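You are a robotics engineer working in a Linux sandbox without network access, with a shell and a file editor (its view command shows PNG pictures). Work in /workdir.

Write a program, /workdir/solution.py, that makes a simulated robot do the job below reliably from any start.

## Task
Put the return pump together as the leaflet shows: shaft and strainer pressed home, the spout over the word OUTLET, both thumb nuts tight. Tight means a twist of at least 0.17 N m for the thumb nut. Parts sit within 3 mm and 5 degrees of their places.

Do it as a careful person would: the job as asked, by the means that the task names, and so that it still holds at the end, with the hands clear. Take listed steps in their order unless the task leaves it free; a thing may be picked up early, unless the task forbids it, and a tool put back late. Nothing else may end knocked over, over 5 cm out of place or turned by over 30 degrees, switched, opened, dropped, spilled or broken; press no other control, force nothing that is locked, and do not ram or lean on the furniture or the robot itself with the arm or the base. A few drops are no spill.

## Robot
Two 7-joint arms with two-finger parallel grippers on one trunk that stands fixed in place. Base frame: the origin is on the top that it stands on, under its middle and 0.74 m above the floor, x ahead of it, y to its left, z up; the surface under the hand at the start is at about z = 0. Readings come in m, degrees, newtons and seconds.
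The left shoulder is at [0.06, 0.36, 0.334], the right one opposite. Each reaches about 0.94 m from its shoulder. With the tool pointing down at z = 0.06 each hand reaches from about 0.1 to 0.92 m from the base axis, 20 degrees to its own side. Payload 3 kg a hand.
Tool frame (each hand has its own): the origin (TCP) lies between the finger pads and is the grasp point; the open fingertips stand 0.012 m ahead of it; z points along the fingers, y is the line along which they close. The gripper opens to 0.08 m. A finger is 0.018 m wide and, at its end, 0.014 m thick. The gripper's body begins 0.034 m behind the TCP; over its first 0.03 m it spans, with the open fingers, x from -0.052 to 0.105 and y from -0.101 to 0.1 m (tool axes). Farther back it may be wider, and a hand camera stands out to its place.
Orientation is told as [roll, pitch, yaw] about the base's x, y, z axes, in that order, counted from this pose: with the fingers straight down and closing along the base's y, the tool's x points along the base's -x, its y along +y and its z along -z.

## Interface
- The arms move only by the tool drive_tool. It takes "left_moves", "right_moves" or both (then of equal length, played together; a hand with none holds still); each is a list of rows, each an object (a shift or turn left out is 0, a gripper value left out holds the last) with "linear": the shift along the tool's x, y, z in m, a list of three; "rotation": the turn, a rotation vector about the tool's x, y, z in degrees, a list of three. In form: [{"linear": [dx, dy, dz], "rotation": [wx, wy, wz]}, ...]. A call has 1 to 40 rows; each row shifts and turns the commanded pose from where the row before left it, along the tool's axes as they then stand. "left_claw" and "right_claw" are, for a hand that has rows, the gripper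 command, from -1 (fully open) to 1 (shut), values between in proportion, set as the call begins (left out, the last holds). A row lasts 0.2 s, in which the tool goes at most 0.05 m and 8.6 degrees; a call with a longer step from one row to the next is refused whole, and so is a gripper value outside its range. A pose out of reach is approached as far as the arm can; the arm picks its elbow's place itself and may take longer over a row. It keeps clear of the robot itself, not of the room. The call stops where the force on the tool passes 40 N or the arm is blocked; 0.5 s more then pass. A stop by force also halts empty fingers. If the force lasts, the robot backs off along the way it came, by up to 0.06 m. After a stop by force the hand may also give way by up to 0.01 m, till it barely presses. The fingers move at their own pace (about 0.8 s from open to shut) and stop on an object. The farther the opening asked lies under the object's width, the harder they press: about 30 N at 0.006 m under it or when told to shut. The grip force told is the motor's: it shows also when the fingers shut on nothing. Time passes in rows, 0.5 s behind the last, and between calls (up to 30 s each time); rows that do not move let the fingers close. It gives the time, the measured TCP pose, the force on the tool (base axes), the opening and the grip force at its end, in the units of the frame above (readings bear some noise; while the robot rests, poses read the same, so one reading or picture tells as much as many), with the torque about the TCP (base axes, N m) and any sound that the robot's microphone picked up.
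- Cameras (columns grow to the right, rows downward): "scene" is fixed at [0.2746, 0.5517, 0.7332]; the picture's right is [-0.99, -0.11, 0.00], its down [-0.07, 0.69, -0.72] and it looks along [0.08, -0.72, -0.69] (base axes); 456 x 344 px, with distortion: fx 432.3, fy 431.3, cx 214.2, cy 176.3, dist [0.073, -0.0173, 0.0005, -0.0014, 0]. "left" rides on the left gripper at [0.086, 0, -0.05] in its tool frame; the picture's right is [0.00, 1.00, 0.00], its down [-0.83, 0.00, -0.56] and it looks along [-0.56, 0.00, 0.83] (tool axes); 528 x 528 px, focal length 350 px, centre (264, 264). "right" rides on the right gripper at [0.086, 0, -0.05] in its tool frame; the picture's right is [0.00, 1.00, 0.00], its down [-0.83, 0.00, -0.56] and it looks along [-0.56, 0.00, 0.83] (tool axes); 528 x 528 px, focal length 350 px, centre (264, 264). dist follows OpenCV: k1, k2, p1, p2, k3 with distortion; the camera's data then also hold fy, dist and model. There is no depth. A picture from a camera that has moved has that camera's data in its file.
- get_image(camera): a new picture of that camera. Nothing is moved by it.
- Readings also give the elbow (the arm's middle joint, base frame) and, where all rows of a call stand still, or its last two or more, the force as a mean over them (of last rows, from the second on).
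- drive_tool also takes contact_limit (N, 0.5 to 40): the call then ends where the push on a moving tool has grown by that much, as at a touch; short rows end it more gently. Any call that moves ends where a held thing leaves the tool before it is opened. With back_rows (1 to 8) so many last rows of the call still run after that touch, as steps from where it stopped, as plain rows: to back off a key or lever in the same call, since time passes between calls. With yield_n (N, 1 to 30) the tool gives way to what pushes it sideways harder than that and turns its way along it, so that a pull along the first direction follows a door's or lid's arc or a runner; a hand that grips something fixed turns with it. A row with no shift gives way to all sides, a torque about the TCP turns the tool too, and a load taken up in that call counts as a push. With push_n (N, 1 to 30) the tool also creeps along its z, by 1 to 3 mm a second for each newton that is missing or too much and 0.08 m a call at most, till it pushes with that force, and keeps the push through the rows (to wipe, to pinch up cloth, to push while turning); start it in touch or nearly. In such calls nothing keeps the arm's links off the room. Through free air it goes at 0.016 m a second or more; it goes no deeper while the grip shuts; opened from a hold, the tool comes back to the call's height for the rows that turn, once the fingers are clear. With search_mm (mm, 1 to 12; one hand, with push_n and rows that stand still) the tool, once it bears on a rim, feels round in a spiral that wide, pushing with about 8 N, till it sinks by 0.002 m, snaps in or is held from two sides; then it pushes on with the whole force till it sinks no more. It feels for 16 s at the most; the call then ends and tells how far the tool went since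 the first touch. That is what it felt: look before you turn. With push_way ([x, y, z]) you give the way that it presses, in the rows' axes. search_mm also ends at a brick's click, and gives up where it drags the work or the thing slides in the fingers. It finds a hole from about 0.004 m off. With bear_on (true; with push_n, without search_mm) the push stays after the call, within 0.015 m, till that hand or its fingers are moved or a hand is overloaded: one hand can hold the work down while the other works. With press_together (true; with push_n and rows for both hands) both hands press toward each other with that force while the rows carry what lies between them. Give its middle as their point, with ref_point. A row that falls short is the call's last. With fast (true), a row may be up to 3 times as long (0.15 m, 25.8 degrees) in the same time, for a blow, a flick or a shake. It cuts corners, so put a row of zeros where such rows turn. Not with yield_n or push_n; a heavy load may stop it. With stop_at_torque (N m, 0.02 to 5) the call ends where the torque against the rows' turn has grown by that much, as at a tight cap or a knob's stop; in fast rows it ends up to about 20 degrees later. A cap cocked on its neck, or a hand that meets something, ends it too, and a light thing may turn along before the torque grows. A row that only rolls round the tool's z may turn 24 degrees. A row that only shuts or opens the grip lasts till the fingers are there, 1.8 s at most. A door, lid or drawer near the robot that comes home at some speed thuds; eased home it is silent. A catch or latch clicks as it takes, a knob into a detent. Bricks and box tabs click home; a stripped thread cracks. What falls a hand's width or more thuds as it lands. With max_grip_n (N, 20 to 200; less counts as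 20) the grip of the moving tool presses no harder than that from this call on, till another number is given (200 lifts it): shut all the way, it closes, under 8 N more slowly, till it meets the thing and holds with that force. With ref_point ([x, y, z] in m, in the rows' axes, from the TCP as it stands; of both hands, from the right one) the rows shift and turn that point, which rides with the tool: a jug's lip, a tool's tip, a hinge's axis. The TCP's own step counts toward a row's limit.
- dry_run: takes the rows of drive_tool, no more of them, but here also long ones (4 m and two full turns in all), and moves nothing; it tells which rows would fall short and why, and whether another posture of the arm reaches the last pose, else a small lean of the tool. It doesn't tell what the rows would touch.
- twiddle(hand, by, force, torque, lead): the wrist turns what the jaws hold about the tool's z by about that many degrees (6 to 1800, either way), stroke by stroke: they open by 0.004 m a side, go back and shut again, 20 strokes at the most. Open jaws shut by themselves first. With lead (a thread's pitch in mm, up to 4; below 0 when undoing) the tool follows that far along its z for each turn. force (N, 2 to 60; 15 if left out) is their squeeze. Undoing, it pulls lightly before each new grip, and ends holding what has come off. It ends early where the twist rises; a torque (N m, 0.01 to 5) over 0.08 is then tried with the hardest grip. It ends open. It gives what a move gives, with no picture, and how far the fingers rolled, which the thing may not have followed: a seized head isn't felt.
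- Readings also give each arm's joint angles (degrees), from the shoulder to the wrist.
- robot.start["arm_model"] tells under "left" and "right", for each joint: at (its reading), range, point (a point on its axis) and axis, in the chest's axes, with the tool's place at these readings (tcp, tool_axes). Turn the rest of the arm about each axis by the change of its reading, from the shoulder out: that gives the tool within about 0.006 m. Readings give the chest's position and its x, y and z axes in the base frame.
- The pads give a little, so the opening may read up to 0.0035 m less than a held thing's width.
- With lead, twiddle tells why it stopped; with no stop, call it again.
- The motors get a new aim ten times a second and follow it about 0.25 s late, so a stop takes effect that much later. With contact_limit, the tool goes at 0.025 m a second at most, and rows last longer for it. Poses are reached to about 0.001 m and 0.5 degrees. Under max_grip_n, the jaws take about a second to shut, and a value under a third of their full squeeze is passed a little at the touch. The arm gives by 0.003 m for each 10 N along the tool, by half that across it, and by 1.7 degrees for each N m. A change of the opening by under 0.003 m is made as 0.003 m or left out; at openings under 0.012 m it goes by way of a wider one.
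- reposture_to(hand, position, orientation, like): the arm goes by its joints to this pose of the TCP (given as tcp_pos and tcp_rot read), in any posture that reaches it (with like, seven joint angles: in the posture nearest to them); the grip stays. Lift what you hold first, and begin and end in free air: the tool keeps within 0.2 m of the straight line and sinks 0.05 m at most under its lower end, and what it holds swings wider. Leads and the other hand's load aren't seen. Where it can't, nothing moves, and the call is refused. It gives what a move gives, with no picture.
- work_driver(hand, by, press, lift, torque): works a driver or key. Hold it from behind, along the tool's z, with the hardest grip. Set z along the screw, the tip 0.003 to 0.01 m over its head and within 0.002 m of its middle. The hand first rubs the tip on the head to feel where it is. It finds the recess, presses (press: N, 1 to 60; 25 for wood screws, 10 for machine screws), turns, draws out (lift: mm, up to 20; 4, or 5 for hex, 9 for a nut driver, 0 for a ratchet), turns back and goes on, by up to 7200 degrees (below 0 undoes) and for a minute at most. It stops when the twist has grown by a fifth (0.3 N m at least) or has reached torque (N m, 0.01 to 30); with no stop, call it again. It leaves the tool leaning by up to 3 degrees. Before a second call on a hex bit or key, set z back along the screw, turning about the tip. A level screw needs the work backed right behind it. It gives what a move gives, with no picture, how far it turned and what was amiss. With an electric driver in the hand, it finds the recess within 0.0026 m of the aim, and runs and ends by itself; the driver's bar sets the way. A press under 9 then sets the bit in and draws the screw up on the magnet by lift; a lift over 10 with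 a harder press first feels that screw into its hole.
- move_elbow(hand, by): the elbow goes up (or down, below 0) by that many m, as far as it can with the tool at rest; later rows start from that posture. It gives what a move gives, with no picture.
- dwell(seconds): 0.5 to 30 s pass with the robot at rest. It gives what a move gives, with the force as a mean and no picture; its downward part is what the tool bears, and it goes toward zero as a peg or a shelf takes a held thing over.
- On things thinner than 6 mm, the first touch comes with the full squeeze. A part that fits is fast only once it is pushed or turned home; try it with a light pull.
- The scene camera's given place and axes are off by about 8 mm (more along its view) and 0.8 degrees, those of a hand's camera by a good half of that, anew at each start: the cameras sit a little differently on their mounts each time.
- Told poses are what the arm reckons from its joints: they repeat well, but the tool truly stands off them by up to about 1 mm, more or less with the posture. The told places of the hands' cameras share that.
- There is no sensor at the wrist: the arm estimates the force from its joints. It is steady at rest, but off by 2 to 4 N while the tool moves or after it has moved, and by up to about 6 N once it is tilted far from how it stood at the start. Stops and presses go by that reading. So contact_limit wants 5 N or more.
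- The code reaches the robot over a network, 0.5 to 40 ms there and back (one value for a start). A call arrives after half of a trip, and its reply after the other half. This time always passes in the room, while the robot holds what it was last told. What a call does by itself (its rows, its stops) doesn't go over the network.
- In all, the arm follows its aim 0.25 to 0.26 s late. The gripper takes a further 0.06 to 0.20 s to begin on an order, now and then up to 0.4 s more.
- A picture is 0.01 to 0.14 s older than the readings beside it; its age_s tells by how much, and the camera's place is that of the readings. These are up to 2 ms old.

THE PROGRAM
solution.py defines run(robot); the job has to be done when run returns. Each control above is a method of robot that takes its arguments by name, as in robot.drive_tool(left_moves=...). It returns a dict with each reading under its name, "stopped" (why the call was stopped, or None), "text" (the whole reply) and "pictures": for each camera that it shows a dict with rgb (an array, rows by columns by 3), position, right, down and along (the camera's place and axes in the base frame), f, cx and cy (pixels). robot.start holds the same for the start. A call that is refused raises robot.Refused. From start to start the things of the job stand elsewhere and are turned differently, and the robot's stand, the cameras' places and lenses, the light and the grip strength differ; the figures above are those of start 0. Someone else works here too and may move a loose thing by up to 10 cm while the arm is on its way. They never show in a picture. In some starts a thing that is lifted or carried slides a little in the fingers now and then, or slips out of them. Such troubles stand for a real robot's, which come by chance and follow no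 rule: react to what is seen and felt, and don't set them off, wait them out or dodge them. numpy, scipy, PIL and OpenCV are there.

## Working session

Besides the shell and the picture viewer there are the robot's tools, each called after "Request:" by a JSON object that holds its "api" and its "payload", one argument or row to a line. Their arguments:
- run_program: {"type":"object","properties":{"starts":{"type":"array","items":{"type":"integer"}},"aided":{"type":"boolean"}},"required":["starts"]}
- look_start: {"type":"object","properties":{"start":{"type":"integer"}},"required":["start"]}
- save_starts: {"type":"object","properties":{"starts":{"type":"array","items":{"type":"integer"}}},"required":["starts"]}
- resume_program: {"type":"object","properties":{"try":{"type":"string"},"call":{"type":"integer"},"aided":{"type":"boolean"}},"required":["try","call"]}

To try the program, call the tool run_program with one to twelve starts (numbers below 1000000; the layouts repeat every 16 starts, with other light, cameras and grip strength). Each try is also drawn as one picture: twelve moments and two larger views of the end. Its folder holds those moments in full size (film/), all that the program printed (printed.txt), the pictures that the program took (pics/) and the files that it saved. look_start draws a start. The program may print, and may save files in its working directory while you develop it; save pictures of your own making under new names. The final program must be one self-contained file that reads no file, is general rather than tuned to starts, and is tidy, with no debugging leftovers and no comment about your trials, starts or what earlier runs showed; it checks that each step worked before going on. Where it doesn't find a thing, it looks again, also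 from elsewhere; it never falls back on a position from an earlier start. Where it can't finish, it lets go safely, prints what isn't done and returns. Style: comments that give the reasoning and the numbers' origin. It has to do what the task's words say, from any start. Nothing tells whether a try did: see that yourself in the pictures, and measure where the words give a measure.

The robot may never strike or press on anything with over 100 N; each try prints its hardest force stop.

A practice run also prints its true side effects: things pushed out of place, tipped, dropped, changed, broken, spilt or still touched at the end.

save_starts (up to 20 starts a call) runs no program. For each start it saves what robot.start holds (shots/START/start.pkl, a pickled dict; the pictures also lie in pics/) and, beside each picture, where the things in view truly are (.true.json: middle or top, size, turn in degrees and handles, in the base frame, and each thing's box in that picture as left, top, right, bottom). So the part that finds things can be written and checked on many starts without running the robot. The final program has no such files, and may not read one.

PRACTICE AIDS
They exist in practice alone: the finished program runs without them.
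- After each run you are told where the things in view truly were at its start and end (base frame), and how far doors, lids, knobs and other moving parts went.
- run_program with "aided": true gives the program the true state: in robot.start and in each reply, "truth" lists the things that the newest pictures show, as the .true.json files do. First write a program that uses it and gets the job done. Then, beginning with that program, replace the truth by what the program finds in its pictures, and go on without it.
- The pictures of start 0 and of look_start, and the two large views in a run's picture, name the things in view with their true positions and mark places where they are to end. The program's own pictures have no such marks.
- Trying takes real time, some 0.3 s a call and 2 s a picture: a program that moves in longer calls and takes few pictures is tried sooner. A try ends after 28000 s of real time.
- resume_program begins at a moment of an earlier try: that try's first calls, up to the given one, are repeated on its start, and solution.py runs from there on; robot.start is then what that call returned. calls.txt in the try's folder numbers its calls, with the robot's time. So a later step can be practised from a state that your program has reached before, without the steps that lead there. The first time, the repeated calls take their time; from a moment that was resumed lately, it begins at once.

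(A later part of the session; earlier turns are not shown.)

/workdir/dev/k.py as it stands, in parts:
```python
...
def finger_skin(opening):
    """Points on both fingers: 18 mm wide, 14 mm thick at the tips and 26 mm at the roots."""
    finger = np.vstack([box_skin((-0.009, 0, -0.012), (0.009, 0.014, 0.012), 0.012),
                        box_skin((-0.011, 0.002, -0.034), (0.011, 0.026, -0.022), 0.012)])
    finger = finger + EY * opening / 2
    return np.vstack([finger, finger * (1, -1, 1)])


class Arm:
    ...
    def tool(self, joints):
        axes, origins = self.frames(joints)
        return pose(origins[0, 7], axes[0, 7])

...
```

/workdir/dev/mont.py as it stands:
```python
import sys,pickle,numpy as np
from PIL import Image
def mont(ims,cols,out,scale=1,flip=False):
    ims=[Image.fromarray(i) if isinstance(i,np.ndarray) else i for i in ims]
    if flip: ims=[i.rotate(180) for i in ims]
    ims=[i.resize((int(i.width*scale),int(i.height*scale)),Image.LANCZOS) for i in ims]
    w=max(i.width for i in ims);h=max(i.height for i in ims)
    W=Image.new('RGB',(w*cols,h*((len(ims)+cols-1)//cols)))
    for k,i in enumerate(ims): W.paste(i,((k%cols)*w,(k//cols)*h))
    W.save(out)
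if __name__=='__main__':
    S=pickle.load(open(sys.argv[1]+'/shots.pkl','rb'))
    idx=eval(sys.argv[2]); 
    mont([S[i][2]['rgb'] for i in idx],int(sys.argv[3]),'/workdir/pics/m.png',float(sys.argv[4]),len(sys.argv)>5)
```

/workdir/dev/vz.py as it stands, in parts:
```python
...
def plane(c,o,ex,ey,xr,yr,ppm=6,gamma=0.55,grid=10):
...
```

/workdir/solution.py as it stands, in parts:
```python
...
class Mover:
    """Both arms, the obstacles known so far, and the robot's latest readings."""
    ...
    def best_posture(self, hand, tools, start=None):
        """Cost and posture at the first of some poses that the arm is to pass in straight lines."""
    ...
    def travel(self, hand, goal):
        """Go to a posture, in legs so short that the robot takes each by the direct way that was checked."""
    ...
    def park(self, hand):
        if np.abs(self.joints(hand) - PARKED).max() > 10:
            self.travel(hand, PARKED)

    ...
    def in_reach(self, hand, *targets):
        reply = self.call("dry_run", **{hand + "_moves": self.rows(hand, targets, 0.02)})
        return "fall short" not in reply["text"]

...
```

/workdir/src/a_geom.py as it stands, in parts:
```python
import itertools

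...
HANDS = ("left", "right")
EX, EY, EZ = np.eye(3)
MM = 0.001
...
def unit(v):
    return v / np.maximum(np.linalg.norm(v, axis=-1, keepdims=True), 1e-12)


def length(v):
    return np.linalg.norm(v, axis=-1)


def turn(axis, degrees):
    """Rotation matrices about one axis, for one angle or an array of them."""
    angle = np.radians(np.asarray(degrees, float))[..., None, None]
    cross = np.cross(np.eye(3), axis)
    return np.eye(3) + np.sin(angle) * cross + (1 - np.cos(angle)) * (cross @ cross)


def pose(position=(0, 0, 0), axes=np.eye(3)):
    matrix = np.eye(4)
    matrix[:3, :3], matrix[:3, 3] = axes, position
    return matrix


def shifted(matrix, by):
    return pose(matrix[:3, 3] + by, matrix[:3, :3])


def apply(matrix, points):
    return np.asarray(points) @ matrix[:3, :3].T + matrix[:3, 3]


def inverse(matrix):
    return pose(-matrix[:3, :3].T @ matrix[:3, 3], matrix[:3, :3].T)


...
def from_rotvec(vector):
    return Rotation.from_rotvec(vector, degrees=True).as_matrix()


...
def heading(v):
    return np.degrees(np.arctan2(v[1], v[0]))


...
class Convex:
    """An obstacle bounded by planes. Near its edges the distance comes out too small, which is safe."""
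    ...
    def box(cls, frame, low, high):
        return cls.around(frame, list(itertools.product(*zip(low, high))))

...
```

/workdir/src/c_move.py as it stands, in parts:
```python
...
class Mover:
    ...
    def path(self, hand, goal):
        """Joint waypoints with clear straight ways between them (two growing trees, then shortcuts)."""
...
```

Request:
{"api": "run_program", "payload": {
  "starts": [4,5,6,7,8,9,10,11,12,13,14,15],
  "aided": true
}}

```text
start 4: the program ran to its end; ended at 38 s after 28 calls; force stops 0; side effects: none; picture: runs/007_start4/film.png
truly, at the start (base frame, m): impeller middle [0.221, 0.069, 0.033], turned -158.0 degrees; orange seal ring middle [0.128, 0.135, 0.021], turned -83.0 degrees; blue pump cover middle [0.144, -0.094, 0.021], turned 12.0 degrees; ceramic shaft middle [0.118, 0.227, 0.051], turned -83.0 degrees; thumb nut middle [0.203, -0.211, 0.013], turned 101.0 degrees; thumb nut middle [0.216, -0.279, 0.013], turned 35.0 degrees; intake strainer middle [0.35, -0.424, 0.018], turned 14.0 degrees; leaflet middle [0.65, -0.04, 0.133], turned -82.0 degrees
truly, at the end (base frame, m): impeller middle [0.221, 0.069, 0.033], turned -158.0 degrees; orange seal ring middle [0.128, 0.135, 0.021], turned -83.0 degrees; blue pump cover middle [0.144, -0.094, 0.021], turned 12.0 degrees; ceramic shaft middle [0.118, 0.227, 0.051], turned -83.0 degrees; thumb nut middle [0.203, -0.211, 0.013], turned 101.0 degrees; thumb nut middle [0.216, -0.279, 0.013], turned 35.0 degrees; intake strainer middle [0.35, -0.424, 0.018], turned 14.0 degrees; pump parts holder middle [0.124, 0.17, 0.014], turned -83.0 degrees

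start 5: the program ran to its end; ended at 39 s after 28 calls; force stops 0; side effects: none; picture: runs/007_start5/film.png
truly, at the start (base frame, m): impeller middle [0.353, 0.256, 0.033], turned 103.0 degrees; orange seal ring middle [0.215, 0.32, 0.021], turned -85.0 degrees; blue pump cover middle [0.437, -0.024, 0.021], turned -79.0 degrees; ceramic shaft middle [0.207, 0.413, 0.051], turned -85.0 degrees; thumb nut middle [0.168, 0.04, 0.013], turned 136.0 degrees; thumb nut middle [0.36, -0.229, 0.013], turned 160.0 degrees; intake strainer middle [0.281, -0.266, 0.018], turned 120.0 degrees; leaflet middle [0.62, -0.053, 0.133], turned -93.0 degrees
truly, at the end (base frame, m): impeller middle [0.353, 0.256, 0.033], turned 103.0 degrees; orange seal ring middle [0.215, 0.32, 0.021], turned -85.0 degrees; blue pump cover middle [0.437, -0.024, 0.021], turned -79.0 degrees; ceramic shaft middle [0.207, 0.413, 0.051], turned -85.0 degrees; thumb nut middle [0.168, 0.04, 0.013], turned 136.0 degrees; thumb nut middle [0.36, -0.229, 0.013], turned 160.0 degrees; intake strainer middle [0.281, -0.266, 0.018], turned 120.0 degrees

start 6: the program ran to its end; ended at 40 s after 28 calls; force stops 0; side effects: none; picture: runs/007_start6/film.png
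truly, at the start (base frame, m): impeller middle [0.341, 0.344, 0.033], turned 67.0 degrees; orange seal ring middle [0.109, 0.509, 0.021], turned -74.0 degrees; blue pump cover middle [0.215, -0.058, 0.021], turned 116.0 degrees; ceramic shaft middle [0.084, 0.599, 0.051], turned -74.0 degrees; thumb nut middle [0.368, 0.276, 0.013], turned 126.0 degrees; thumb nut middle [0.339, 0.104, 0.013], turned -36.0 degrees; intake strainer middle [0.109, -0.053, 0.018], turned 175.0 degrees; leaflet middle [0.552, 0.276, 0.133], turned -92.0 degrees; pump parts holder middle [0.099, 0.543, 0.014], turned -74.0 degrees
truly, at the end (base frame, m): impeller middle [0.341, 0.344, 0.033], turned 67.0 degrees; orange seal ring middle [0.109, 0.509, 0.021], turned -74.0 degrees; blue pump cover middle [0.215, -0.058, 0.021], turned 116.0 degrees; thumb nut middle [0.368, 0.276, 0.013], turned 126.0 degrees; thumb nut middle [0.339, 0.104, 0.013], turned -36.0 degrees; intake strainer middle [0.109, -0.053, 0.018], turned 175.0 degrees

start 7: the program ran to its end; ended at 38 s after 27 calls; force stops 0; side effects: none; picture: runs/007_start7/film.png
truly, at the start (base frame, m): impeller middle [0.28, 0.238, 0.033], turned 44.0 degrees; orange seal ring middle [0.373, 0.315, 0.021], turned -104.0 degrees; blue pump cover middle [0.19, -0.033, 0.021], turned -95.0 degrees; ceramic shaft middle [0.396, 0.405, 0.051], turned -104.0 degrees; thumb nut middle [0.25, -0.134, 0.013], turned 48.0 degrees; thumb nut middle [0.162, 0.083, 0.013], turned 65.0 degrees; intake strainer middle [0.28, -0.051, 0.018], turned -111.0 degrees; leaflet middle [0.518, 0.004, 0.133], turned -73.0 degrees; pump parts holder middle [0.382, 0.349, 0.014], turned -104.0 degrees
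truly, at the end (base frame, m): impeller middle [0.28, 0.238, 0.033], turned 44.0 degrees; orange seal ring middle [0.373, 0.315, 0.021], turned -104.0 degrees; blue pump cover middle [0.19, -0.033, 0.021], turned -95.0 degrees; ceramic shaft middle [0.396, 0.405, 0.051], turned -104.0 degrees; thumb nut middle [0.25, -0.134, 0.013], turned 48.0 degrees; thumb nut middle [0.162, 0.083, 0.013], turned 65.0 degrees; intake strainer middle [0.28, -0.051, 0.018], turned -111.0 degrees

start 8: the program ran to its end; ended at 39 s after 28 calls; force stops 0; side effects: none; picture: runs/007_start8/film.png
truly, at the start (base frame, m): impeller middle [0.072, 0.196, 0.033], turned -87.0 degrees; orange seal ring middle [0.184, 0.201, 0.021], turned -75.0 degrees; blue pump cover middle [0.342, -0.436, 0.021], turned -163.0 degrees; thumb nut middle [0.158, -0.215, 0.013], turned 54.0 degrees; thumb nut middle [0.355, -0.187, 0.013], turned 105.0 degrees; intake strainer middle [0.338, -0.129, 0.018], turned -6.0 degrees; leaflet middle [0.553, -0.038, 0.133], turned -70.0 degrees
truly, at the end (base frame, m): impeller middle [0.072, 0.196, 0.033], turned -87.0 degrees; orange seal ring middle [0.184, 0.201, 0.021], turned -75.0 degrees; blue pump cover middle [0.342, -0.436, 0.021], turned -163.0 degrees; ceramic shaft middle [0.161, 0.291, 0.051], turned -75.0 degrees; thumb nut middle [0.158, -0.215, 0.013], turned 54.0 degrees; thumb nut middle [0.355, -0.187, 0.013], turned 105.0 degrees; intake strainer middle [0.338, -0.129, 0.018], turned -6.0 degrees; pump parts holder middle [0.176, 0.235, 0.014], turned -75.0 degrees

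start 9: the program ran to its end; ended at 41 s after 28 calls; force stops 0; side effects: none; picture: runs/007_start9/film.png
truly, at the start (base frame, m): impeller middle [0.118, -0.134, 0.033], turned 90.0 degrees; orange seal ring middle [0.166, 0.077, 0.021], turned -77.0 degrees; blue pump cover middle [0.287, -0.634, 0.021], turned -84.0 degrees; ceramic shaft middle [0.144, 0.168, 0.051], turned -77.0 degrees; thumb nut middle [0.423, -0.126, 0.013], turned -90.0 degrees; thumb nut middle [0.24, -0.372, 0.013], turned -4.0 degrees; intake strainer middle [0.372, -0.494, 0.018], turned 12.0 degrees; leaflet middle [0.653, -0.169, 0.133], turned -100.0 degrees
truly, at the end (base frame, m): impeller middle [0.118, -0.134, 0.033], turned 90.0 degrees; orange seal ring middle [0.166, 0.077, 0.021], turned -77.0 degrees; ceramic shaft middle [0.144, 0.168, 0.051], turned -77.0 degrees; thumb nut middle [0.423, -0.126, 0.013], turned -90.0 degrees; thumb nut middle [0.24, -0.372, 0.013], turned -4.0 degrees; intake strainer middle [0.372, -0.494, 0.018], turned 12.0 degrees; pump parts holder middle [0.158, 0.111, 0.014], turned -77.0 degrees

start 10: the program ran to its end; ended at 40 s after 28 calls; force stops 0; side effects: none; picture: runs/007_start10/film.png
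truly, at the start (base frame, m): orange seal ring middle [0.268, 0.167, 0.021], turned -70.0 degrees; blue pump cover middle [0.362, -0.246, 0.021], turned 170.0 degrees; ceramic shaft middle [0.236, 0.254, 0.051], turned -70.0 degrees; thumb nut middle [0.235, -0.33, 0.013], turned 140.0 degrees; thumb nut middle [0.256, -0.389, 0.013], turned -138.0 degrees; intake strainer middle [0.237, -0.255, 0.018], turned 132.0 degrees; leaflet middle [0.563, 0.057, 0.133], turned -81.0 degrees
truly, at the end (base frame, m): impeller middle [0.13, 0.189, 0.033], turned -171.0 degrees; orange seal ring middle [0.268, 0.167, 0.021], turned -70.0 degrees; blue pump cover middle [0.362, -0.246, 0.021], turned 170.0 degrees; ceramic shaft middle [0.236, 0.254, 0.051], turned -70.0 degrees; thumb nut middle [0.235, -0.33, 0.013], turned 140.0 degrees; thumb nut middle [0.256, -0.389, 0.013], turned -138.0 degrees; intake strainer middle [0.237, -0.255, 0.018], turned 132.0 degrees; pump parts holder middle [0.256, 0.2, 0.014], turned -70.0 degrees

start 11: the program ran to its end; ended at 39 s after 28 calls; force stops 0; side effects: none; picture: runs/007_start11/film.png
truly, at the start (base frame, m): impeller middle [0.468, -0.223, 0.033], turned -6.0 degrees; orange seal ring middle [0.246, 0.218, 0.021], turned -79.0 degrees; blue pump cover middle [0.063, -0.153, 0.021], turned 85.0 degrees; ceramic shaft middle [0.228, 0.309, 0.051], turned -79.0 degrees; thumb nut middle [0.206, -0.078, 0.013], turned -158.0 degrees; thumb nut middle [0.265, -0.286, 0.013], turned -90.0 degrees; intake strainer middle [0.23, -0.519, 0.018], turned 178.0 degrees; leaflet middle [0.642, -0.2, 0.133], turned -94.0 degrees
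truly, at the end (base frame, m): impeller middle [0.468, -0.223, 0.033], turned -6.0 degrees; orange seal ring middle [0.246, 0.218, 0.021], turned -79.0 degrees; blue pump cover middle [0.063, -0.153, 0.021], turned 85.0 degrees; ceramic shaft middle [0.228, 0.309, 0.051], turned -79.0 degrees; thumb nut middle [0.206, -0.078, 0.013], turned -158.0 degrees; thumb nut middle [0.265, -0.286, 0.013], turned -90.0 degrees; intake strainer middle [0.23, -0.519, 0.018], turned 178.0 degrees; pump parts holder middle [0.239, 0.252, 0.014], turned -79.0 degrees

start 12: the program ran to its end; ended at 40 s after 28 calls; force stops 0; side effects: none; picture: runs/007_start12/film.png
truly, at the start (base frame, m): impeller middle [0.121, 0.223, 0.033], turned 70.0 degrees; orange seal ring middle [0.256, 0.188, 0.021], turned -124.0 degrees; blue pump cover middle [0.236, -0.506, 0.021], turned -141.0 degrees; ceramic shaft middle [0.308, 0.265, 0.051], turned -124.0 degrees; thumb nut middle [0.176, 0.056, 0.013], turned 164.0 degrees; thumb nut middle [0.279, -0.16, 0.013], turned -127.0 degrees; intake strainer middle [0.125, -0.114, 0.018], turned -16.0 degrees; leaflet middle [0.557, 0.056, 0.133], turned -111.0 degrees
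truly, at the end (base frame, m): impeller middle [0.121, 0.223, 0.033], turned 70.0 degrees; orange seal ring middle [0.256, 0.188, 0.021], turned -124.0 degrees; blue pump cover middle [0.236, -0.506, 0.021], turned -141.0 degrees; ceramic shaft middle [0.308, 0.265, 0.051], turned -124.0 degrees; thumb nut middle [0.176, 0.056, 0.013], turned 164.0 degrees; thumb nut middle [0.279, -0.16, 0.013], turned -127.0 degrees; intake strainer middle [0.125, -0.114, 0.018], turned -16.0 degrees; pump parts holder middle [0.275, 0.217, 0.014], turned -124.0 degrees

start 13: the program ran to its end; ended at 36 s after 27 calls; force stops 0; side effects: none; picture: runs/007_start13/film.png
truly, at the start (base frame, m): impeller middle [0.258, 0.355, 0.033], turned 124.0 degrees; orange seal ring middle [0.184, 0.492, 0.021], turned -129.0 degrees; blue pump cover middle [0.251, -0.29, 0.021], turned -99.0 degrees; ceramic shaft middle [0.242, 0.565, 0.051], turned -129.0 degrees; thumb nut middle [0.415, 0.064, 0.013], turned 104.0 degrees; intake strainer middle [0.375, -0.112, 0.018], turned 34.0 degrees; leaflet middle [0.591, 0.268, 0.133], turned -97.0 degrees
truly, at the end (base frame, m): impeller middle [0.258, 0.355, 0.033], turned 124.0 degrees; blue pump cover middle [0.251, -0.29, 0.021], turned -99.0 degrees; ceramic shaft middle [0.242, 0.565, 0.051], turned -129.0 degrees; thumb nut middle [0.415, 0.064, 0.013], turned 104.0 degrees; thumb nut middle [0.097, 0.125, 0.013], turned 43.0 degrees; intake strainer middle [0.375, -0.112, 0.018], turned 34.0 degrees

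start 14: the program ran to its end; ended at 37 s after 28 calls; force stops 0; side effects: none; picture: runs/007_start14/film.png
truly, at the start (base frame, m): impeller middle [0.215, -0.104, 0.033], turned -82.0 degrees; orange seal ring middle [0.216, 0.179, 0.021], turned -57.0 degrees; blue pump cover middle [0.394, -0.188, 0.021], turned 44.0 degrees; thumb nut middle [0.397, -0.052, 0.013], turned -42.0 degrees; thumb nut middle [0.131, -0.234, 0.013], turned -83.0 degrees; intake strainer middle [0.266, -0.349, 0.018], turned -121.0 degrees; leaflet middle [0.608, -0.141, 0.133], turned -92.0 degrees
truly, at the end (base frame, m): impeller middle [0.215, -0.104, 0.033], turned -82.0 degrees; orange seal ring middle [0.216, 0.179, 0.021], turned -57.0 degrees; blue pump cover middle [0.394, -0.188, 0.021], turned 44.0 degrees; ceramic shaft middle [0.166, 0.257, 0.051], turned -57.0 degrees; thumb nut middle [0.397, -0.052, 0.013], turned -42.0 degrees; thumb nut middle [0.131, -0.234, 0.013], turned -83.0 degrees; intake strainer middle [0.266, -0.349, 0.018], turned -121.0 degrees; pump parts holder middle [0.197, 0.209, 0.014], turned -57.0 degrees

start 15: the program ran to its end; ended at 39 s after 27 calls; force stops 0; side effects: none; picture: runs/007_start15/film.png
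truly, at the start (base frame, m): orange seal ring middle [0.33, 0.409, 0.021], turned -111.0 degrees; blue pump cover middle [0.408, 0.198, 0.021], turned -141.0 degrees; ceramic shaft middle [0.363, 0.496, 0.051], turned -111.0 degrees; thumb nut middle [0.25, -0.091, 0.013], turned 24.0 degrees; intake strainer middle [0.371, -0.389, 0.018], turned 16.0 degrees; leaflet middle [0.65, 0.101, 0.133], turned -101.0 degrees; pump parts holder middle [0.342, 0.442, 0.014], turned -111.0 degrees
truly, at the end (base frame, m): impeller middle [0.108, 0.229, 0.033], turned 89.0 degrees; orange seal ring middle [0.33, 0.409, 0.021], turned -111.0 degrees; blue pump cover middle [0.408, 0.198, 0.021], turned -141.0 degrees; thumb nut middle [0.25, -0.091, 0.013], turned 24.0 degrees; thumb nut middle [0.142, 0.134, 0.013], turned 65.0 degrees; intake strainer middle [0.371, -0.389, 0.018], turned 16.0 degrees
```

```bash
cd /workdir; python3 - <<'E'
import sys,pickle,glob; sys.path.insert(0,'dev')
from mont import *
ims=[]
for d in ('runs/005_start0','runs/007_start13'):
    ims+=[s[1]['rgb'] for s in pickle.load(open(d+'/shots.pkl','rb'))]
mont(ims,4,'pics/m.png',0.8,True)
E
```

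```text
(no output)
```

View /workdir/pics/m.png

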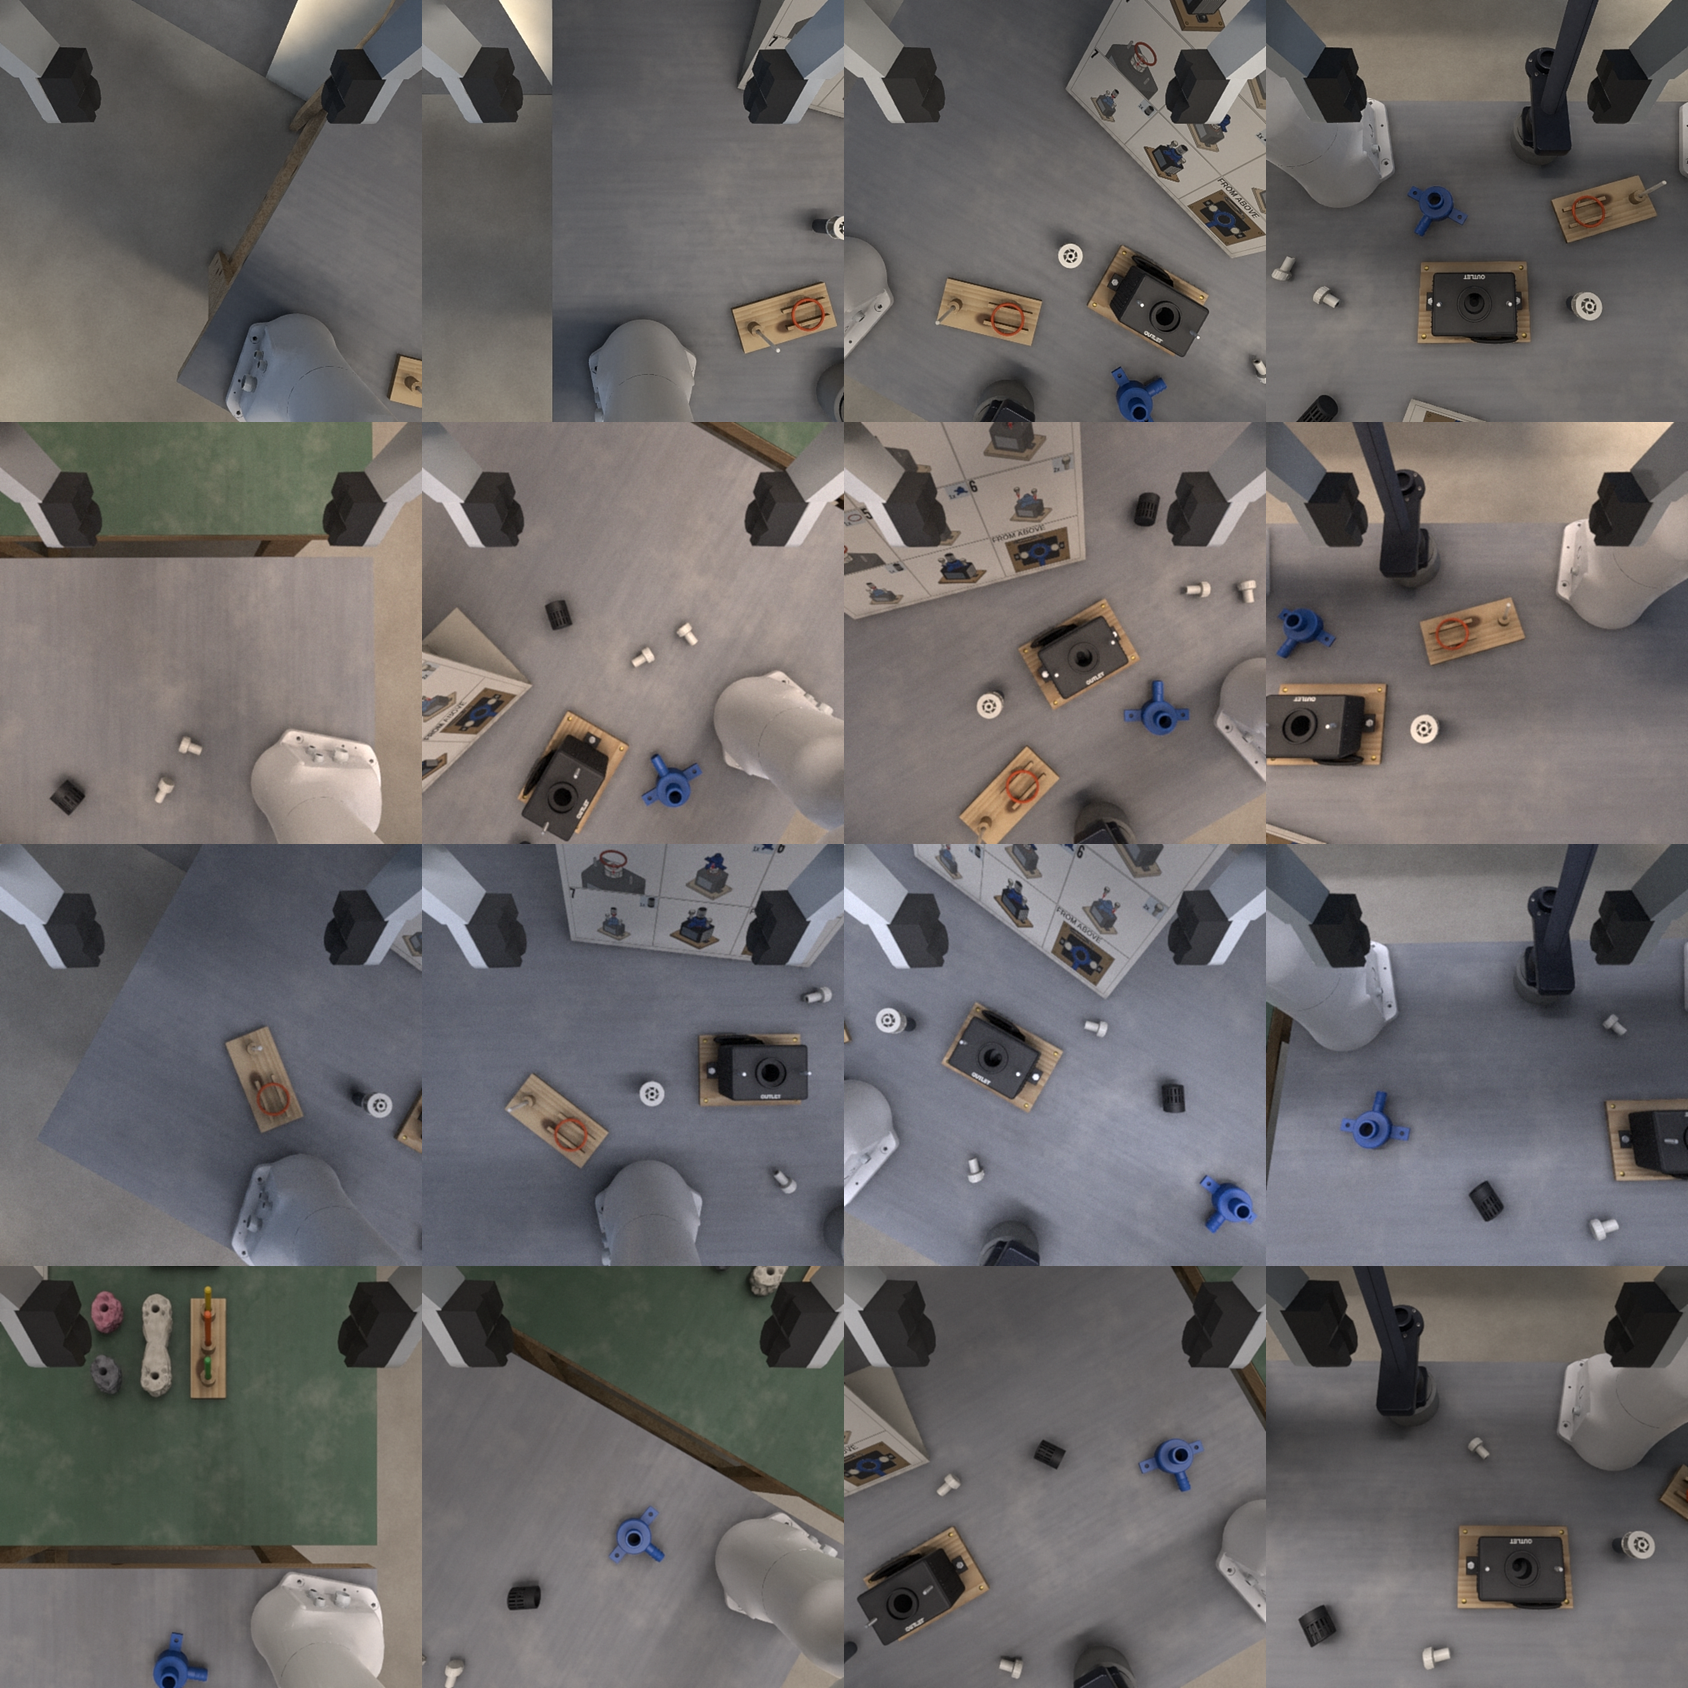

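```bash
cd /workdir
cat > src/d_shapes.py <<'E'
# ------------------------------------------------------------------ shapes, for finding things by their outlines
# A tone weighs log red, green and blue so that a material stands out from what is around it.
# Only differences across an edge are used, so the light and a camera's colour cast drop out.
WHITE, BLACK, BLUE, ORANGE, WOOD = range(5)
TONES = np.array([[1.2, 1.2, 1.2], [-0.7, -0.7, -0.7], [-1.6, 0, 1.6], [2.2, -2.2, 0], [3.5, 0, -3.5]])
NO_TONE = -1


def circle(radius, z, spacing):
    """Points and tangents of a circle about the z axis."""
    count = max(16, int(2 * np.pi * radius / spacing))
    axes = turn(EZ, np.arange(count) * 360 / count)
    return axes[:, :, 0] * radius + EZ * z, axes[:, :, 1]


def segment(a, b, spacing):
    """Points and tangents of a straight edge, short of its corners."""
    count = max(2, int(length(b - a) / spacing))
    return np.linspace(a, b, count + 2)[1:-1], np.tile(unit(b - a), (count, 1))


def slab(eye, rays, low, high):
    """Where rays enter and leave the space between two parallel planes."""
    rays = np.where(np.abs(rays) < 1e-12, 1e-12, rays)
    a, b = (low - eye) / rays, (high - eye) / rays
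    return np.minimum(a, b), np.maximum(a, b)


class Cylinder:
    """A cylinder about the z axis of its frame; sizes in mm."""

    def __init__(self, tone, diameter, bottom, top, at=(0, 0, 0), axes=np.eye(3)):
        self.tone, self.frame = tone, pose(np.array(at) * MM, axes)
        self.radius, self.bottom, self.top = diameter * MM / 2, bottom * MM, top * MM
        self.corners = np.vstack([circle(self.radius, z, 1)[0] for z in (self.bottom, self.top)])

    def edges(self, eye, spacing):
        lines = [circle(self.radius, z, spacing) for z in (self.bottom, self.top)]
        if length(eye[:2]) > self.radius:
            for side in (1, -1):
                grazed = heading(eye) + side * np.degrees(np.arccos(self.radius / length(eye[:2])))
                foot = turn(EZ, grazed) @ EX * self.radius
                lines.append(segment(foot + EZ * self.bottom, foot + EZ * self.top, spacing))
        return lines

    def hit(self, eye, rays):
        a, b = (rays[:, :2] ** 2).sum(1) + 1e-18, rays[:, :2] @ eye[:2]
        square = b * b - a * (eye[:2] @ eye[:2] - self.radius ** 2)
        root = np.sqrt(np.maximum(square, 0))
        enter, leave = slab(eye[2], rays[:, 2], self.bottom, self.top)
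        enter, leave = np.maximum(enter, (-b - root) / a), np.minimum(leave, (-b + root) / a)
        return np.where((square > 0) & (enter < leave), enter, np.inf)


class Block:
    """A box; sizes in mm."""

    def __init__(self, tone, size, bottom, top, at=(0, 0, 0), axes=np.eye(3)):
        self.tone, self.frame = tone, pose(np.array(at) * MM, axes)
        self.low = np.array([-size[0] / 2, -size[1] / 2, bottom]) * MM
        self.high = np.array([size[0] / 2, size[1] / 2, top]) * MM
        self.corners = np.array(list(itertools.product(*zip(self.low, self.high))))

    def edges(self, eye, spacing):
        return [segment(a, b, spacing) for a, b in itertools.combinations(self.corners, 2) if (a != b).sum() == 1]

    def hit(self, eye, rays):
        enter, leave = slab(eye, rays, self.low, self.high)
        return np.where(enter.max(1) < leave.min(1), enter.max(1), np.inf)


class Torus:
    """A ring of round section about the z axis; sizes in mm."""

    def __init__(self, tone, diameter, thickness, z=0):
        self.tone, self.frame = tone, pose((0, 0, z * MM))
        self.radius, self.tube = diameter * MM / 2, thickness * MM / 2
        self.corners = np.vstack([circle(self.radius + self.tube, z, 1)[0] for z in (-self.tube, self.tube)])

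    def edges(self, eye, spacing):
        core, tangents = circle(self.radius, 0, spacing)
        sideways = unit(np.cross(tangents, core - eye)) * self.tube
        return [(core + sideways, tangents), (core - sideways, tangents)]

    def hit(self, eye, rays):
        core = circle(self.radius, 0, self.tube / 2)[0] - eye
        along = rays @ core.T
        return np.where((core ** 2).sum(1) - along ** 2 < self.tube ** 2, along, np.inf).min(1)


class Shape:
    """Solids, and marks: the rims of holes and steps, which show within one material."""

    def __init__(self, *solids, marks=()):
        self.solids, self.marks = list(solids), list(marks)
        self.corners = np.vstack([apply(solid.frame, solid.corners) for solid in solids])
        self.middle = (self.corners.min(0) + self.corners.max(0)) / 2

    def first_hit(self, eye, points):
        """Distance and tone of what the eye sees towards each point."""
        rays = unit(points - eye)
        hits = np.array([solid.hit(apply(inverse(solid.frame), eye), rays @ solid.frame[:3, :3])
                         for solid in self.solids])
        tones = np.array([solid.tone for solid in self.solids])[hits.argmin(0)]
        return hits.min(0), np.where(np.isfinite(hits.min(0)), tones, NO_TONE)

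    def outline(self, eye, spacing):
        """Visible edge points, the direction out of the material at each, and that material's tone."""
        points, tangents, tones = [], [], []
        for solid in self.solids:
            for line, along in solid.edges(apply(inverse(solid.frame), eye), spacing):
                points.append(apply(solid.frame, line))
                tangents.append(along @ solid.frame[:3, :3].T)
                tones.append(np.full(len(line), solid.tone))
        for diameter, centre in self.marks:
            line, along = circle(diameter * MM / 2, 0, spacing)
            points.append(line + np.array(centre) * MM)
            tangents.append(along)
            tones.append(np.full(len(line), NO_TONE))
        points, tones = np.vstack(points), np.concatenate(tones)
        outward = unit(np.cross(np.vstack(tangents), points - eye))
        # Look just past each edge on both sides: it shows where its own material ends there.
        distance = length(points - eye)
        far_a, tone_a = self.first_hit(eye, points + 0.15 * MM * outward)
        far_b, tone_b = self.first_hit(eye, points - 0.15 * MM * outward)
        in_front = np.minimum(far_a, far_b) > distance - 2.5 * MM
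        shows = (tones == NO_TONE) | ((tone_a != tone_b) & ((tone_a == tones) | (tone_b == tones)))
        outward = np.where((tone_a == tones)[:, None], -outward, outward)
        keep = in_front & shows
        return points[keep], outward[keep], tones[keep]


def joined(*placed):
    """One shape out of (shape, pose) pairs; marks need the poses to be upright."""
    solids, marks = [], []
    for shape, where in placed:
        for solid in shape.solids:
            solids.append(copy.copy(solid))
            solids[-1].frame = where @ solid.frame
        marks += [(diameter, apply(where, np.array(centre) * MM) / MM) for diameter, centre in shape.marks]
    return Shape(*solids, marks=marks)


E
sed -i 's/^import itertools$/import copy\nimport itertools/' src/a_geom.py
cat > src/e_view.py <<'E'
# ------------------------------------------------------------------ pictures
# Where a hand's camera is meant to sit; its axes are the picture's right, down and the line of sight.
CAMERA_ON_TOOL = pose((0.086, 0, -0.05), turn(EY, -34.3) @ turn(EZ, 90))


def viewpoint(target, distance, azimuth, elevation):
    """The tool pose whose camera looks at a target, towards that azimuth and that far below level."""
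    along, right = turn(EZ, azimuth) @ turn(EY, elevation) @ EX, turn(EZ, azimuth) @ EY
    eye = pose(np.asarray(target) - distance * along, np.c_[right, np.cross(along, right), along])
    return eye @ inverse(CAMERA_ON_TOOL)


class Mount:
    """How far a hand's camera truly sits off its told place; all its pictures share this."""

    def __init__(self):
        self.error = np.eye(4)
        self.known = False


class View:
    """A hand camera's picture, with what is known to be in the way."""

    def __init__(self, picture, mount, tool, opening, balls):
        left, _, right = np.linalg.svd(np.c_[picture["right"], picture["down"], picture["along"]])
        self.told, self.mount, self.tool = pose(picture["position"], left @ right), mount, tool
        self.focal, self.centre = picture["f"], np.array([picture["cx"], picture["cy"]]) - 0.5
        self.rgb = cv2.GaussianBlur(np.asarray(picture["rgb"], np.float32), (0, 0), 0.6)
        self.log = np.log(self.rgb + 6)  # the offset keeps the grain of dark areas from counting
        self.size = self.rgb.shape[0]
        self.fingers = [apply(tool, points) for points in np.split(finger_skin(opening), 2)]
        self.balls = balls

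    @property
    def eye(self):
        return self.told @ self.mount.error

    def project(self, points):
        local = apply(inverse(self.eye), points)
        return local[..., :2] / np.maximum(local[..., 2:], 0.01) * self.focal + self.centre

    def pixel_size(self, point):
        return max(apply(inverse(self.eye), point)[2], 0.01) / self.focal

    def onto_level(self, pixels, z):
        """Where the rays through some pixels meet a level plane."""
        flat = (np.asarray(pixels, float) - self.centre) / self.focal
        rays = np.concatenate([flat, np.ones_like(flat[..., :1])], -1) @ self.eye[:3, :3].T
        return self.eye[:3, 3] + rays * (z - self.eye[2, 3]) / np.minimum(rays[..., 2:], -0.05)

    def sample(self, image, pixels):
        """Values of an image between its pixels."""
        flat = np.asarray(pixels, np.float32).reshape(-1, 1, 2)
        values = [cv2.remap(image, flat[k:k + 30000], None, cv2.INTER_LINEAR, borderMode=cv2.BORDER_REPLICATE)
                  for k in range(0, len(flat), 30000)]
        return np.concatenate(values).reshape(pixels.shape[:-1] + image.shape[2:])

    def free(self, blockers=(), within=np.inf):
        """1 where no finger hides the picture, nor an arm or other blocker nearer than a distance."""
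        mask = np.zeros((self.size, self.size), np.float32)
        mask[2:-2, 2:-2] = 1
        for points in self.fingers + [p for p in self.balls + list(blockers)
                                      if length(p - self.eye[:3, 3]).min() < within]:
            ahead = points[apply(inverse(self.eye), points)[:, 2] > 0.02]
            if len(ahead) > 2:
                cv2.fillConvexPoly(mask, cv2.convexHull(self.project(ahead).round().astype(np.int32)), 0)
        return cv2.erode(mask, np.ones((3, 3)), iterations=2 if self.mount.known else 4)

    def outline(self, shape, where, spacing):
        """A shape's edges here: points in space, pixels, outward normals in the picture, and tones."""
        spacing = spacing * self.pixel_size(apply(where, shape.middle))
        points, outward, tones = shape.outline(apply(inverse(where), self.eye[:3, 3]), spacing)
        points, outward = apply(where, points), outward @ where[:3, :3].T
        pixels = self.project(points)
        along = self.project(points + MM * np.cross(outward, unit(points - self.eye[:3, 3]))) - pixels
        normals = unit(along[:, ::-1] * (1, -1))
        normals *= np.sign((normals * (self.project(points + MM * outward) - pixels)).sum(1))[:, None]
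        return points, pixels, normals, tones

    def contrast(self, pixels, normals, tones, inside=1.3, outside=2.0):
        """From -1 to 1: how plainly each material ends at these pixels."""
        step = self.sample(self.log, pixels - inside * normals) - self.sample(self.log, pixels + outside * normals)
        return np.clip((step * TONES[tones]).sum(-1), -1, 1)

    def edges_near(self, pixels, normals, tones, reach):
        """The offset along each normal to the likeliest edge, and how much to trust it."""
        offsets = np.arange(-reach - 2, reach + 2.1, 0.5)
        line = pixels[:, None] + offsets[:, None] * normals[:, None]
        along = normals[:, None, ::-1] * (1, -1)
        colour = sum(self.sample(self.rgb, line + k * along) for k in (-1.2, 0, 1.2)) / 3
        slope = length(colour[:, 2:] - colour[:, :-2])
        before, peak, after = slope[:, 2:-4], slope[:, 3:-3], slope[:, 4:-2]
        step = np.log((colour[:, :-8] + 6) / (colour[:, 8:] + 6))
        agrees = np.clip((step * TONES[tones][:, None]).sum(-1), 0, 1)
        # White parts have shaded sides that may be darker than the background; marks go either way.
        agrees = np.maximum(agrees, np.where(tones == WHITE, 0.25, 0)[:, None])
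        agrees[tones == NO_TONE] = 0.7
        trust = ((peak >= before) & (peak > after)) * agrees * peak ** 2 / (peak ** 2 + 9 ** 2)
        offsets = offsets[4:-4]
        rows, best = np.arange(len(pixels)), (trust * np.exp(-0.7 * (offsets / reach) ** 2)).argmax(1)
        before, peak, after = before[rows, best], peak[rows, best], after[rows, best]
        fraction = np.clip((after - before) / np.maximum(2 * (2 * peak - before - after), 1e-6), -0.5, 0.5)
        return offsets[best] + 0.5 * fraction, trust[rows, best]


def fit(shape, where, views, spread, blockers=(), reaches=(6, 4, 3, 2, 2), axes=np.eye(3), mount=None):
    """Move a shape until its outline lies on the edges in some pictures.

    spread: how far it may be off, as three shifts (m) and three turns (degrees) along the given axes.
    mount: a camera mount whose error is found along with it.
    Returns the pose and the share of its visible outline that has an edge under it.
    """
    # The mounts are told to be off by about 5 mm and half a degree.
    spread = np.r_[spread, np.array([0.005] * 3 + [0.5] * 3) * (mount is not None)]
    spread = np.maximum(spread, 1e-7) * np.tile([1, 1, 1] + [np.pi / 180] * 3, 2)
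    middle = apply(where, shape.middle)
    masks = [view.free(blockers, length(middle - view.eye[:3, 3])) for view in views]
    moved, support = np.zeros(12), 0.0
    for reach in reaches:
        slopes, offsets, trusts = [], [], []
        middle = apply(where, shape.middle)
        for view, mask in zip(views, masks):
            points, pixels, normals, tones = view.outline(shape, where, 3.0)
            seen = view.sample(mask, pixels) > 0.99 if len(pixels) else []
            if np.sum(seen) < 12:
                continue
            points, pixels, normals, tones = points[seen], pixels[seen], normals[seen], tones[seen]
            offset, trust = view.edges_near(pixels, normals, tones, reach)
            # How far each edge moves in the picture as the shape, or the camera, shifts and turns.
            local = apply(inverse(view.eye), points)
            pull = np.c_[normals, -(normals * local[:, :2]).sum(1) / local[:, 2]] * view.focal / local[:, 2:]
            world = pull @ view.eye[:3, :3].T
            camera = -np.c_[pull, np.cross(local, pull)] * (view.mount is mount)
            slopes.append(np.c_[world @ axes, np.cross(points - middle, world) @ axes, camera])
            offsets.append(offset)
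            trusts.append(trust)
        if not slopes:
            return where, 0.0
        slopes, offsets, trusts = np.vstack(slopes) * spread, np.concatenate(offsets), np.concatenate(trusts)
        step = np.zeros(12)
        for tolerance in np.geomspace(reach, max(0.6, reach / 4), 6):
            # Neighbouring edge points share their errors, so each counts as good to 2 px only.
            weights = trusts / (1 + ((offsets - slopes @ step) / tolerance) ** 2) ** 2 / 2 ** 2
            step = np.linalg.solve((slopes.T * weights) @ slopes + np.eye(12), slopes.T @ (weights * offsets) - moved)
        support = np.mean((trusts > 0.12) & (np.abs(offsets - slopes @ step) < 1.2))
        moved += step
        step = step * spread
        about = pose(middle + axes @ step[:3], from_rotvec(np.degrees(axes @ step[3:6])))
        where = about @ pose(-middle) @ where
        if mount is not None:
            mount.error = mount.error @ pose(step[6:9], from_rotvec(np.degrees(step[9:])))
    return where, support


def match(shape, where, views, masks, shifts):
    """How well a shape's outline is borne out at each of some shifts, and how much of it is in view."""
    total, count = np.zeros(len(shifts)), np.zeros(len(shifts))
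    for view, mask in zip(views, masks):
        points, _, normals, tones = view.outline(shape, where, 4.0)
        toned = tones != NO_TONE
        if toned.any():
            pixels = view.project(points[toned] + shifts[:, None])
            seen = view.sample(mask, pixels)
            total += (seen * view.contrast(pixels, normals[toned], tones[toned])).mean(1)
            count += seen.mean(1)
    return total / np.maximum(count, 0.8), count


E
cat > dev/build.sh <<'E'
cd /workdir; cat src/[a-y]_*.py > dev/k.py; cat src/*.py > solution.py
E
sh dev/build.sh; cat dev/k.py > solution.py; cat >> solution.py <<'E'
import pickle,time
def run(robot):
    m=Mover(robot); shots=[]
    m.obstacles['leaflet']=[Convex.box(pose((0.577,-0.037,0),turn(EZ,-16)),(-0.1,-0.21,0),(0.1,0.21,0.27))]
    m.obstacles['body']=[Convex.box(pose((0.29,-0.12,0)),(-0.05,-0.07,0),(0.05,0.07,0.11))]
    def snap(h,tag):
        r=robot.get_image(camera=h); shots.append((h,r['pictures'][h],{k:m.now[k] for k in m.now if k.startswith(HANDS)},tag))
    for h in HANDS: m.line(h,shifted(m.tool(h),EZ*max(0,0.42-m.tool(h)[2,3])),step=0.045)
    m.park('right'); h='left'
    for tag,t,d in (('body',(0.29,-0.12,0.08),0.2),('cover',(0.15,-0.18,0.02),0.2),('imp',(0.296,0.044,0.04),0.18),('holder',(0.135,0.11,0.02),0.22),('nut',(0.285,-0.353,0.013),0.19),('str',(0.447,-0.345,0.018),0.19)):
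        n=0
        for el,azs in ((90,(0,90,180,270)),(60,range(0,360,60)),(38,range(15,360,45))):
            for az in azs:
                c,q=m.best_posture(h,[viewpoint(t,d*(1.3 if el<50 else 1),az,el)])
                if c<3.5 and (tag=='body' or el<90 or n<1):
                    try: m.travel(h,q); snap(h,tag); n+=1
                    except Trouble as e: print(e)
        print(tag,n)
    pickle.dump(shots,open('shots.pkl','wb'))
E
```

```text
(no output)
```

Request:
{"api": "run_program", "payload": {
  "starts": [0],
  "aided": true
}}

```text
start 0: the program ran to its end; ended at 246 s after 192 calls; force stops 0; side effects: none; picture: runs/008_start0/film.png
truly, at the start (base frame, m): impeller middle [0.296, 0.044, 0.033], turned -42.0 degrees; orange seal ring middle [0.145, 0.077, 0.021], turned -74.0 degrees; blue pump cover middle [0.142, -0.193, 0.021], turned 61.0 degrees; ceramic shaft middle [0.119, 0.166, 0.051], turned -74.0 degrees; thumb nut middle [0.285, -0.353, 0.013], turned 62.0 degrees; thumb nut middle [0.237, -0.427, 0.013], turned 158.0 degrees; intake strainer middle [0.447, -0.345, 0.018], turned 138.0 degrees; leaflet middle [0.577, -0.037, 0.133], turned -106.0 degrees
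truly, at the end (base frame, m): impeller middle [0.296, 0.044, 0.033], turned -42.0 degrees; orange seal ring middle [0.145, 0.077, 0.021], turned -74.0 degrees; blue pump cover middle [0.142, -0.193, 0.021], turned 61.0 degrees; ceramic shaft middle [0.119, 0.166, 0.051], turned -74.0 degrees; thumb nut middle [0.285, -0.353, 0.013], turned 62.0 degrees; thumb nut middle [0.237, -0.427, 0.013], turned 158.0 degrees; intake strainer middle [0.447, -0.345, 0.018], turned 138.0 degrees; leaflet middle [0.577, -0.037, 0.133], turned -106.0 degrees
body 14
reposture_to was refused: it found no way there; nothing moved
cover 10
imp 13
holder 4
reposture_to was refused: it found no way there; nothing moved
reposture_to was refused: it found no way there; nothing moved
reposture_to was refused: it found no way there; nothing moved
reposture_to was refused: it found no way there; nothing moved
reposture_to was refused: it found no way there; nothing moved
nut 3
reposture_to was refused: it found no way there; nothing moved
str 1
```

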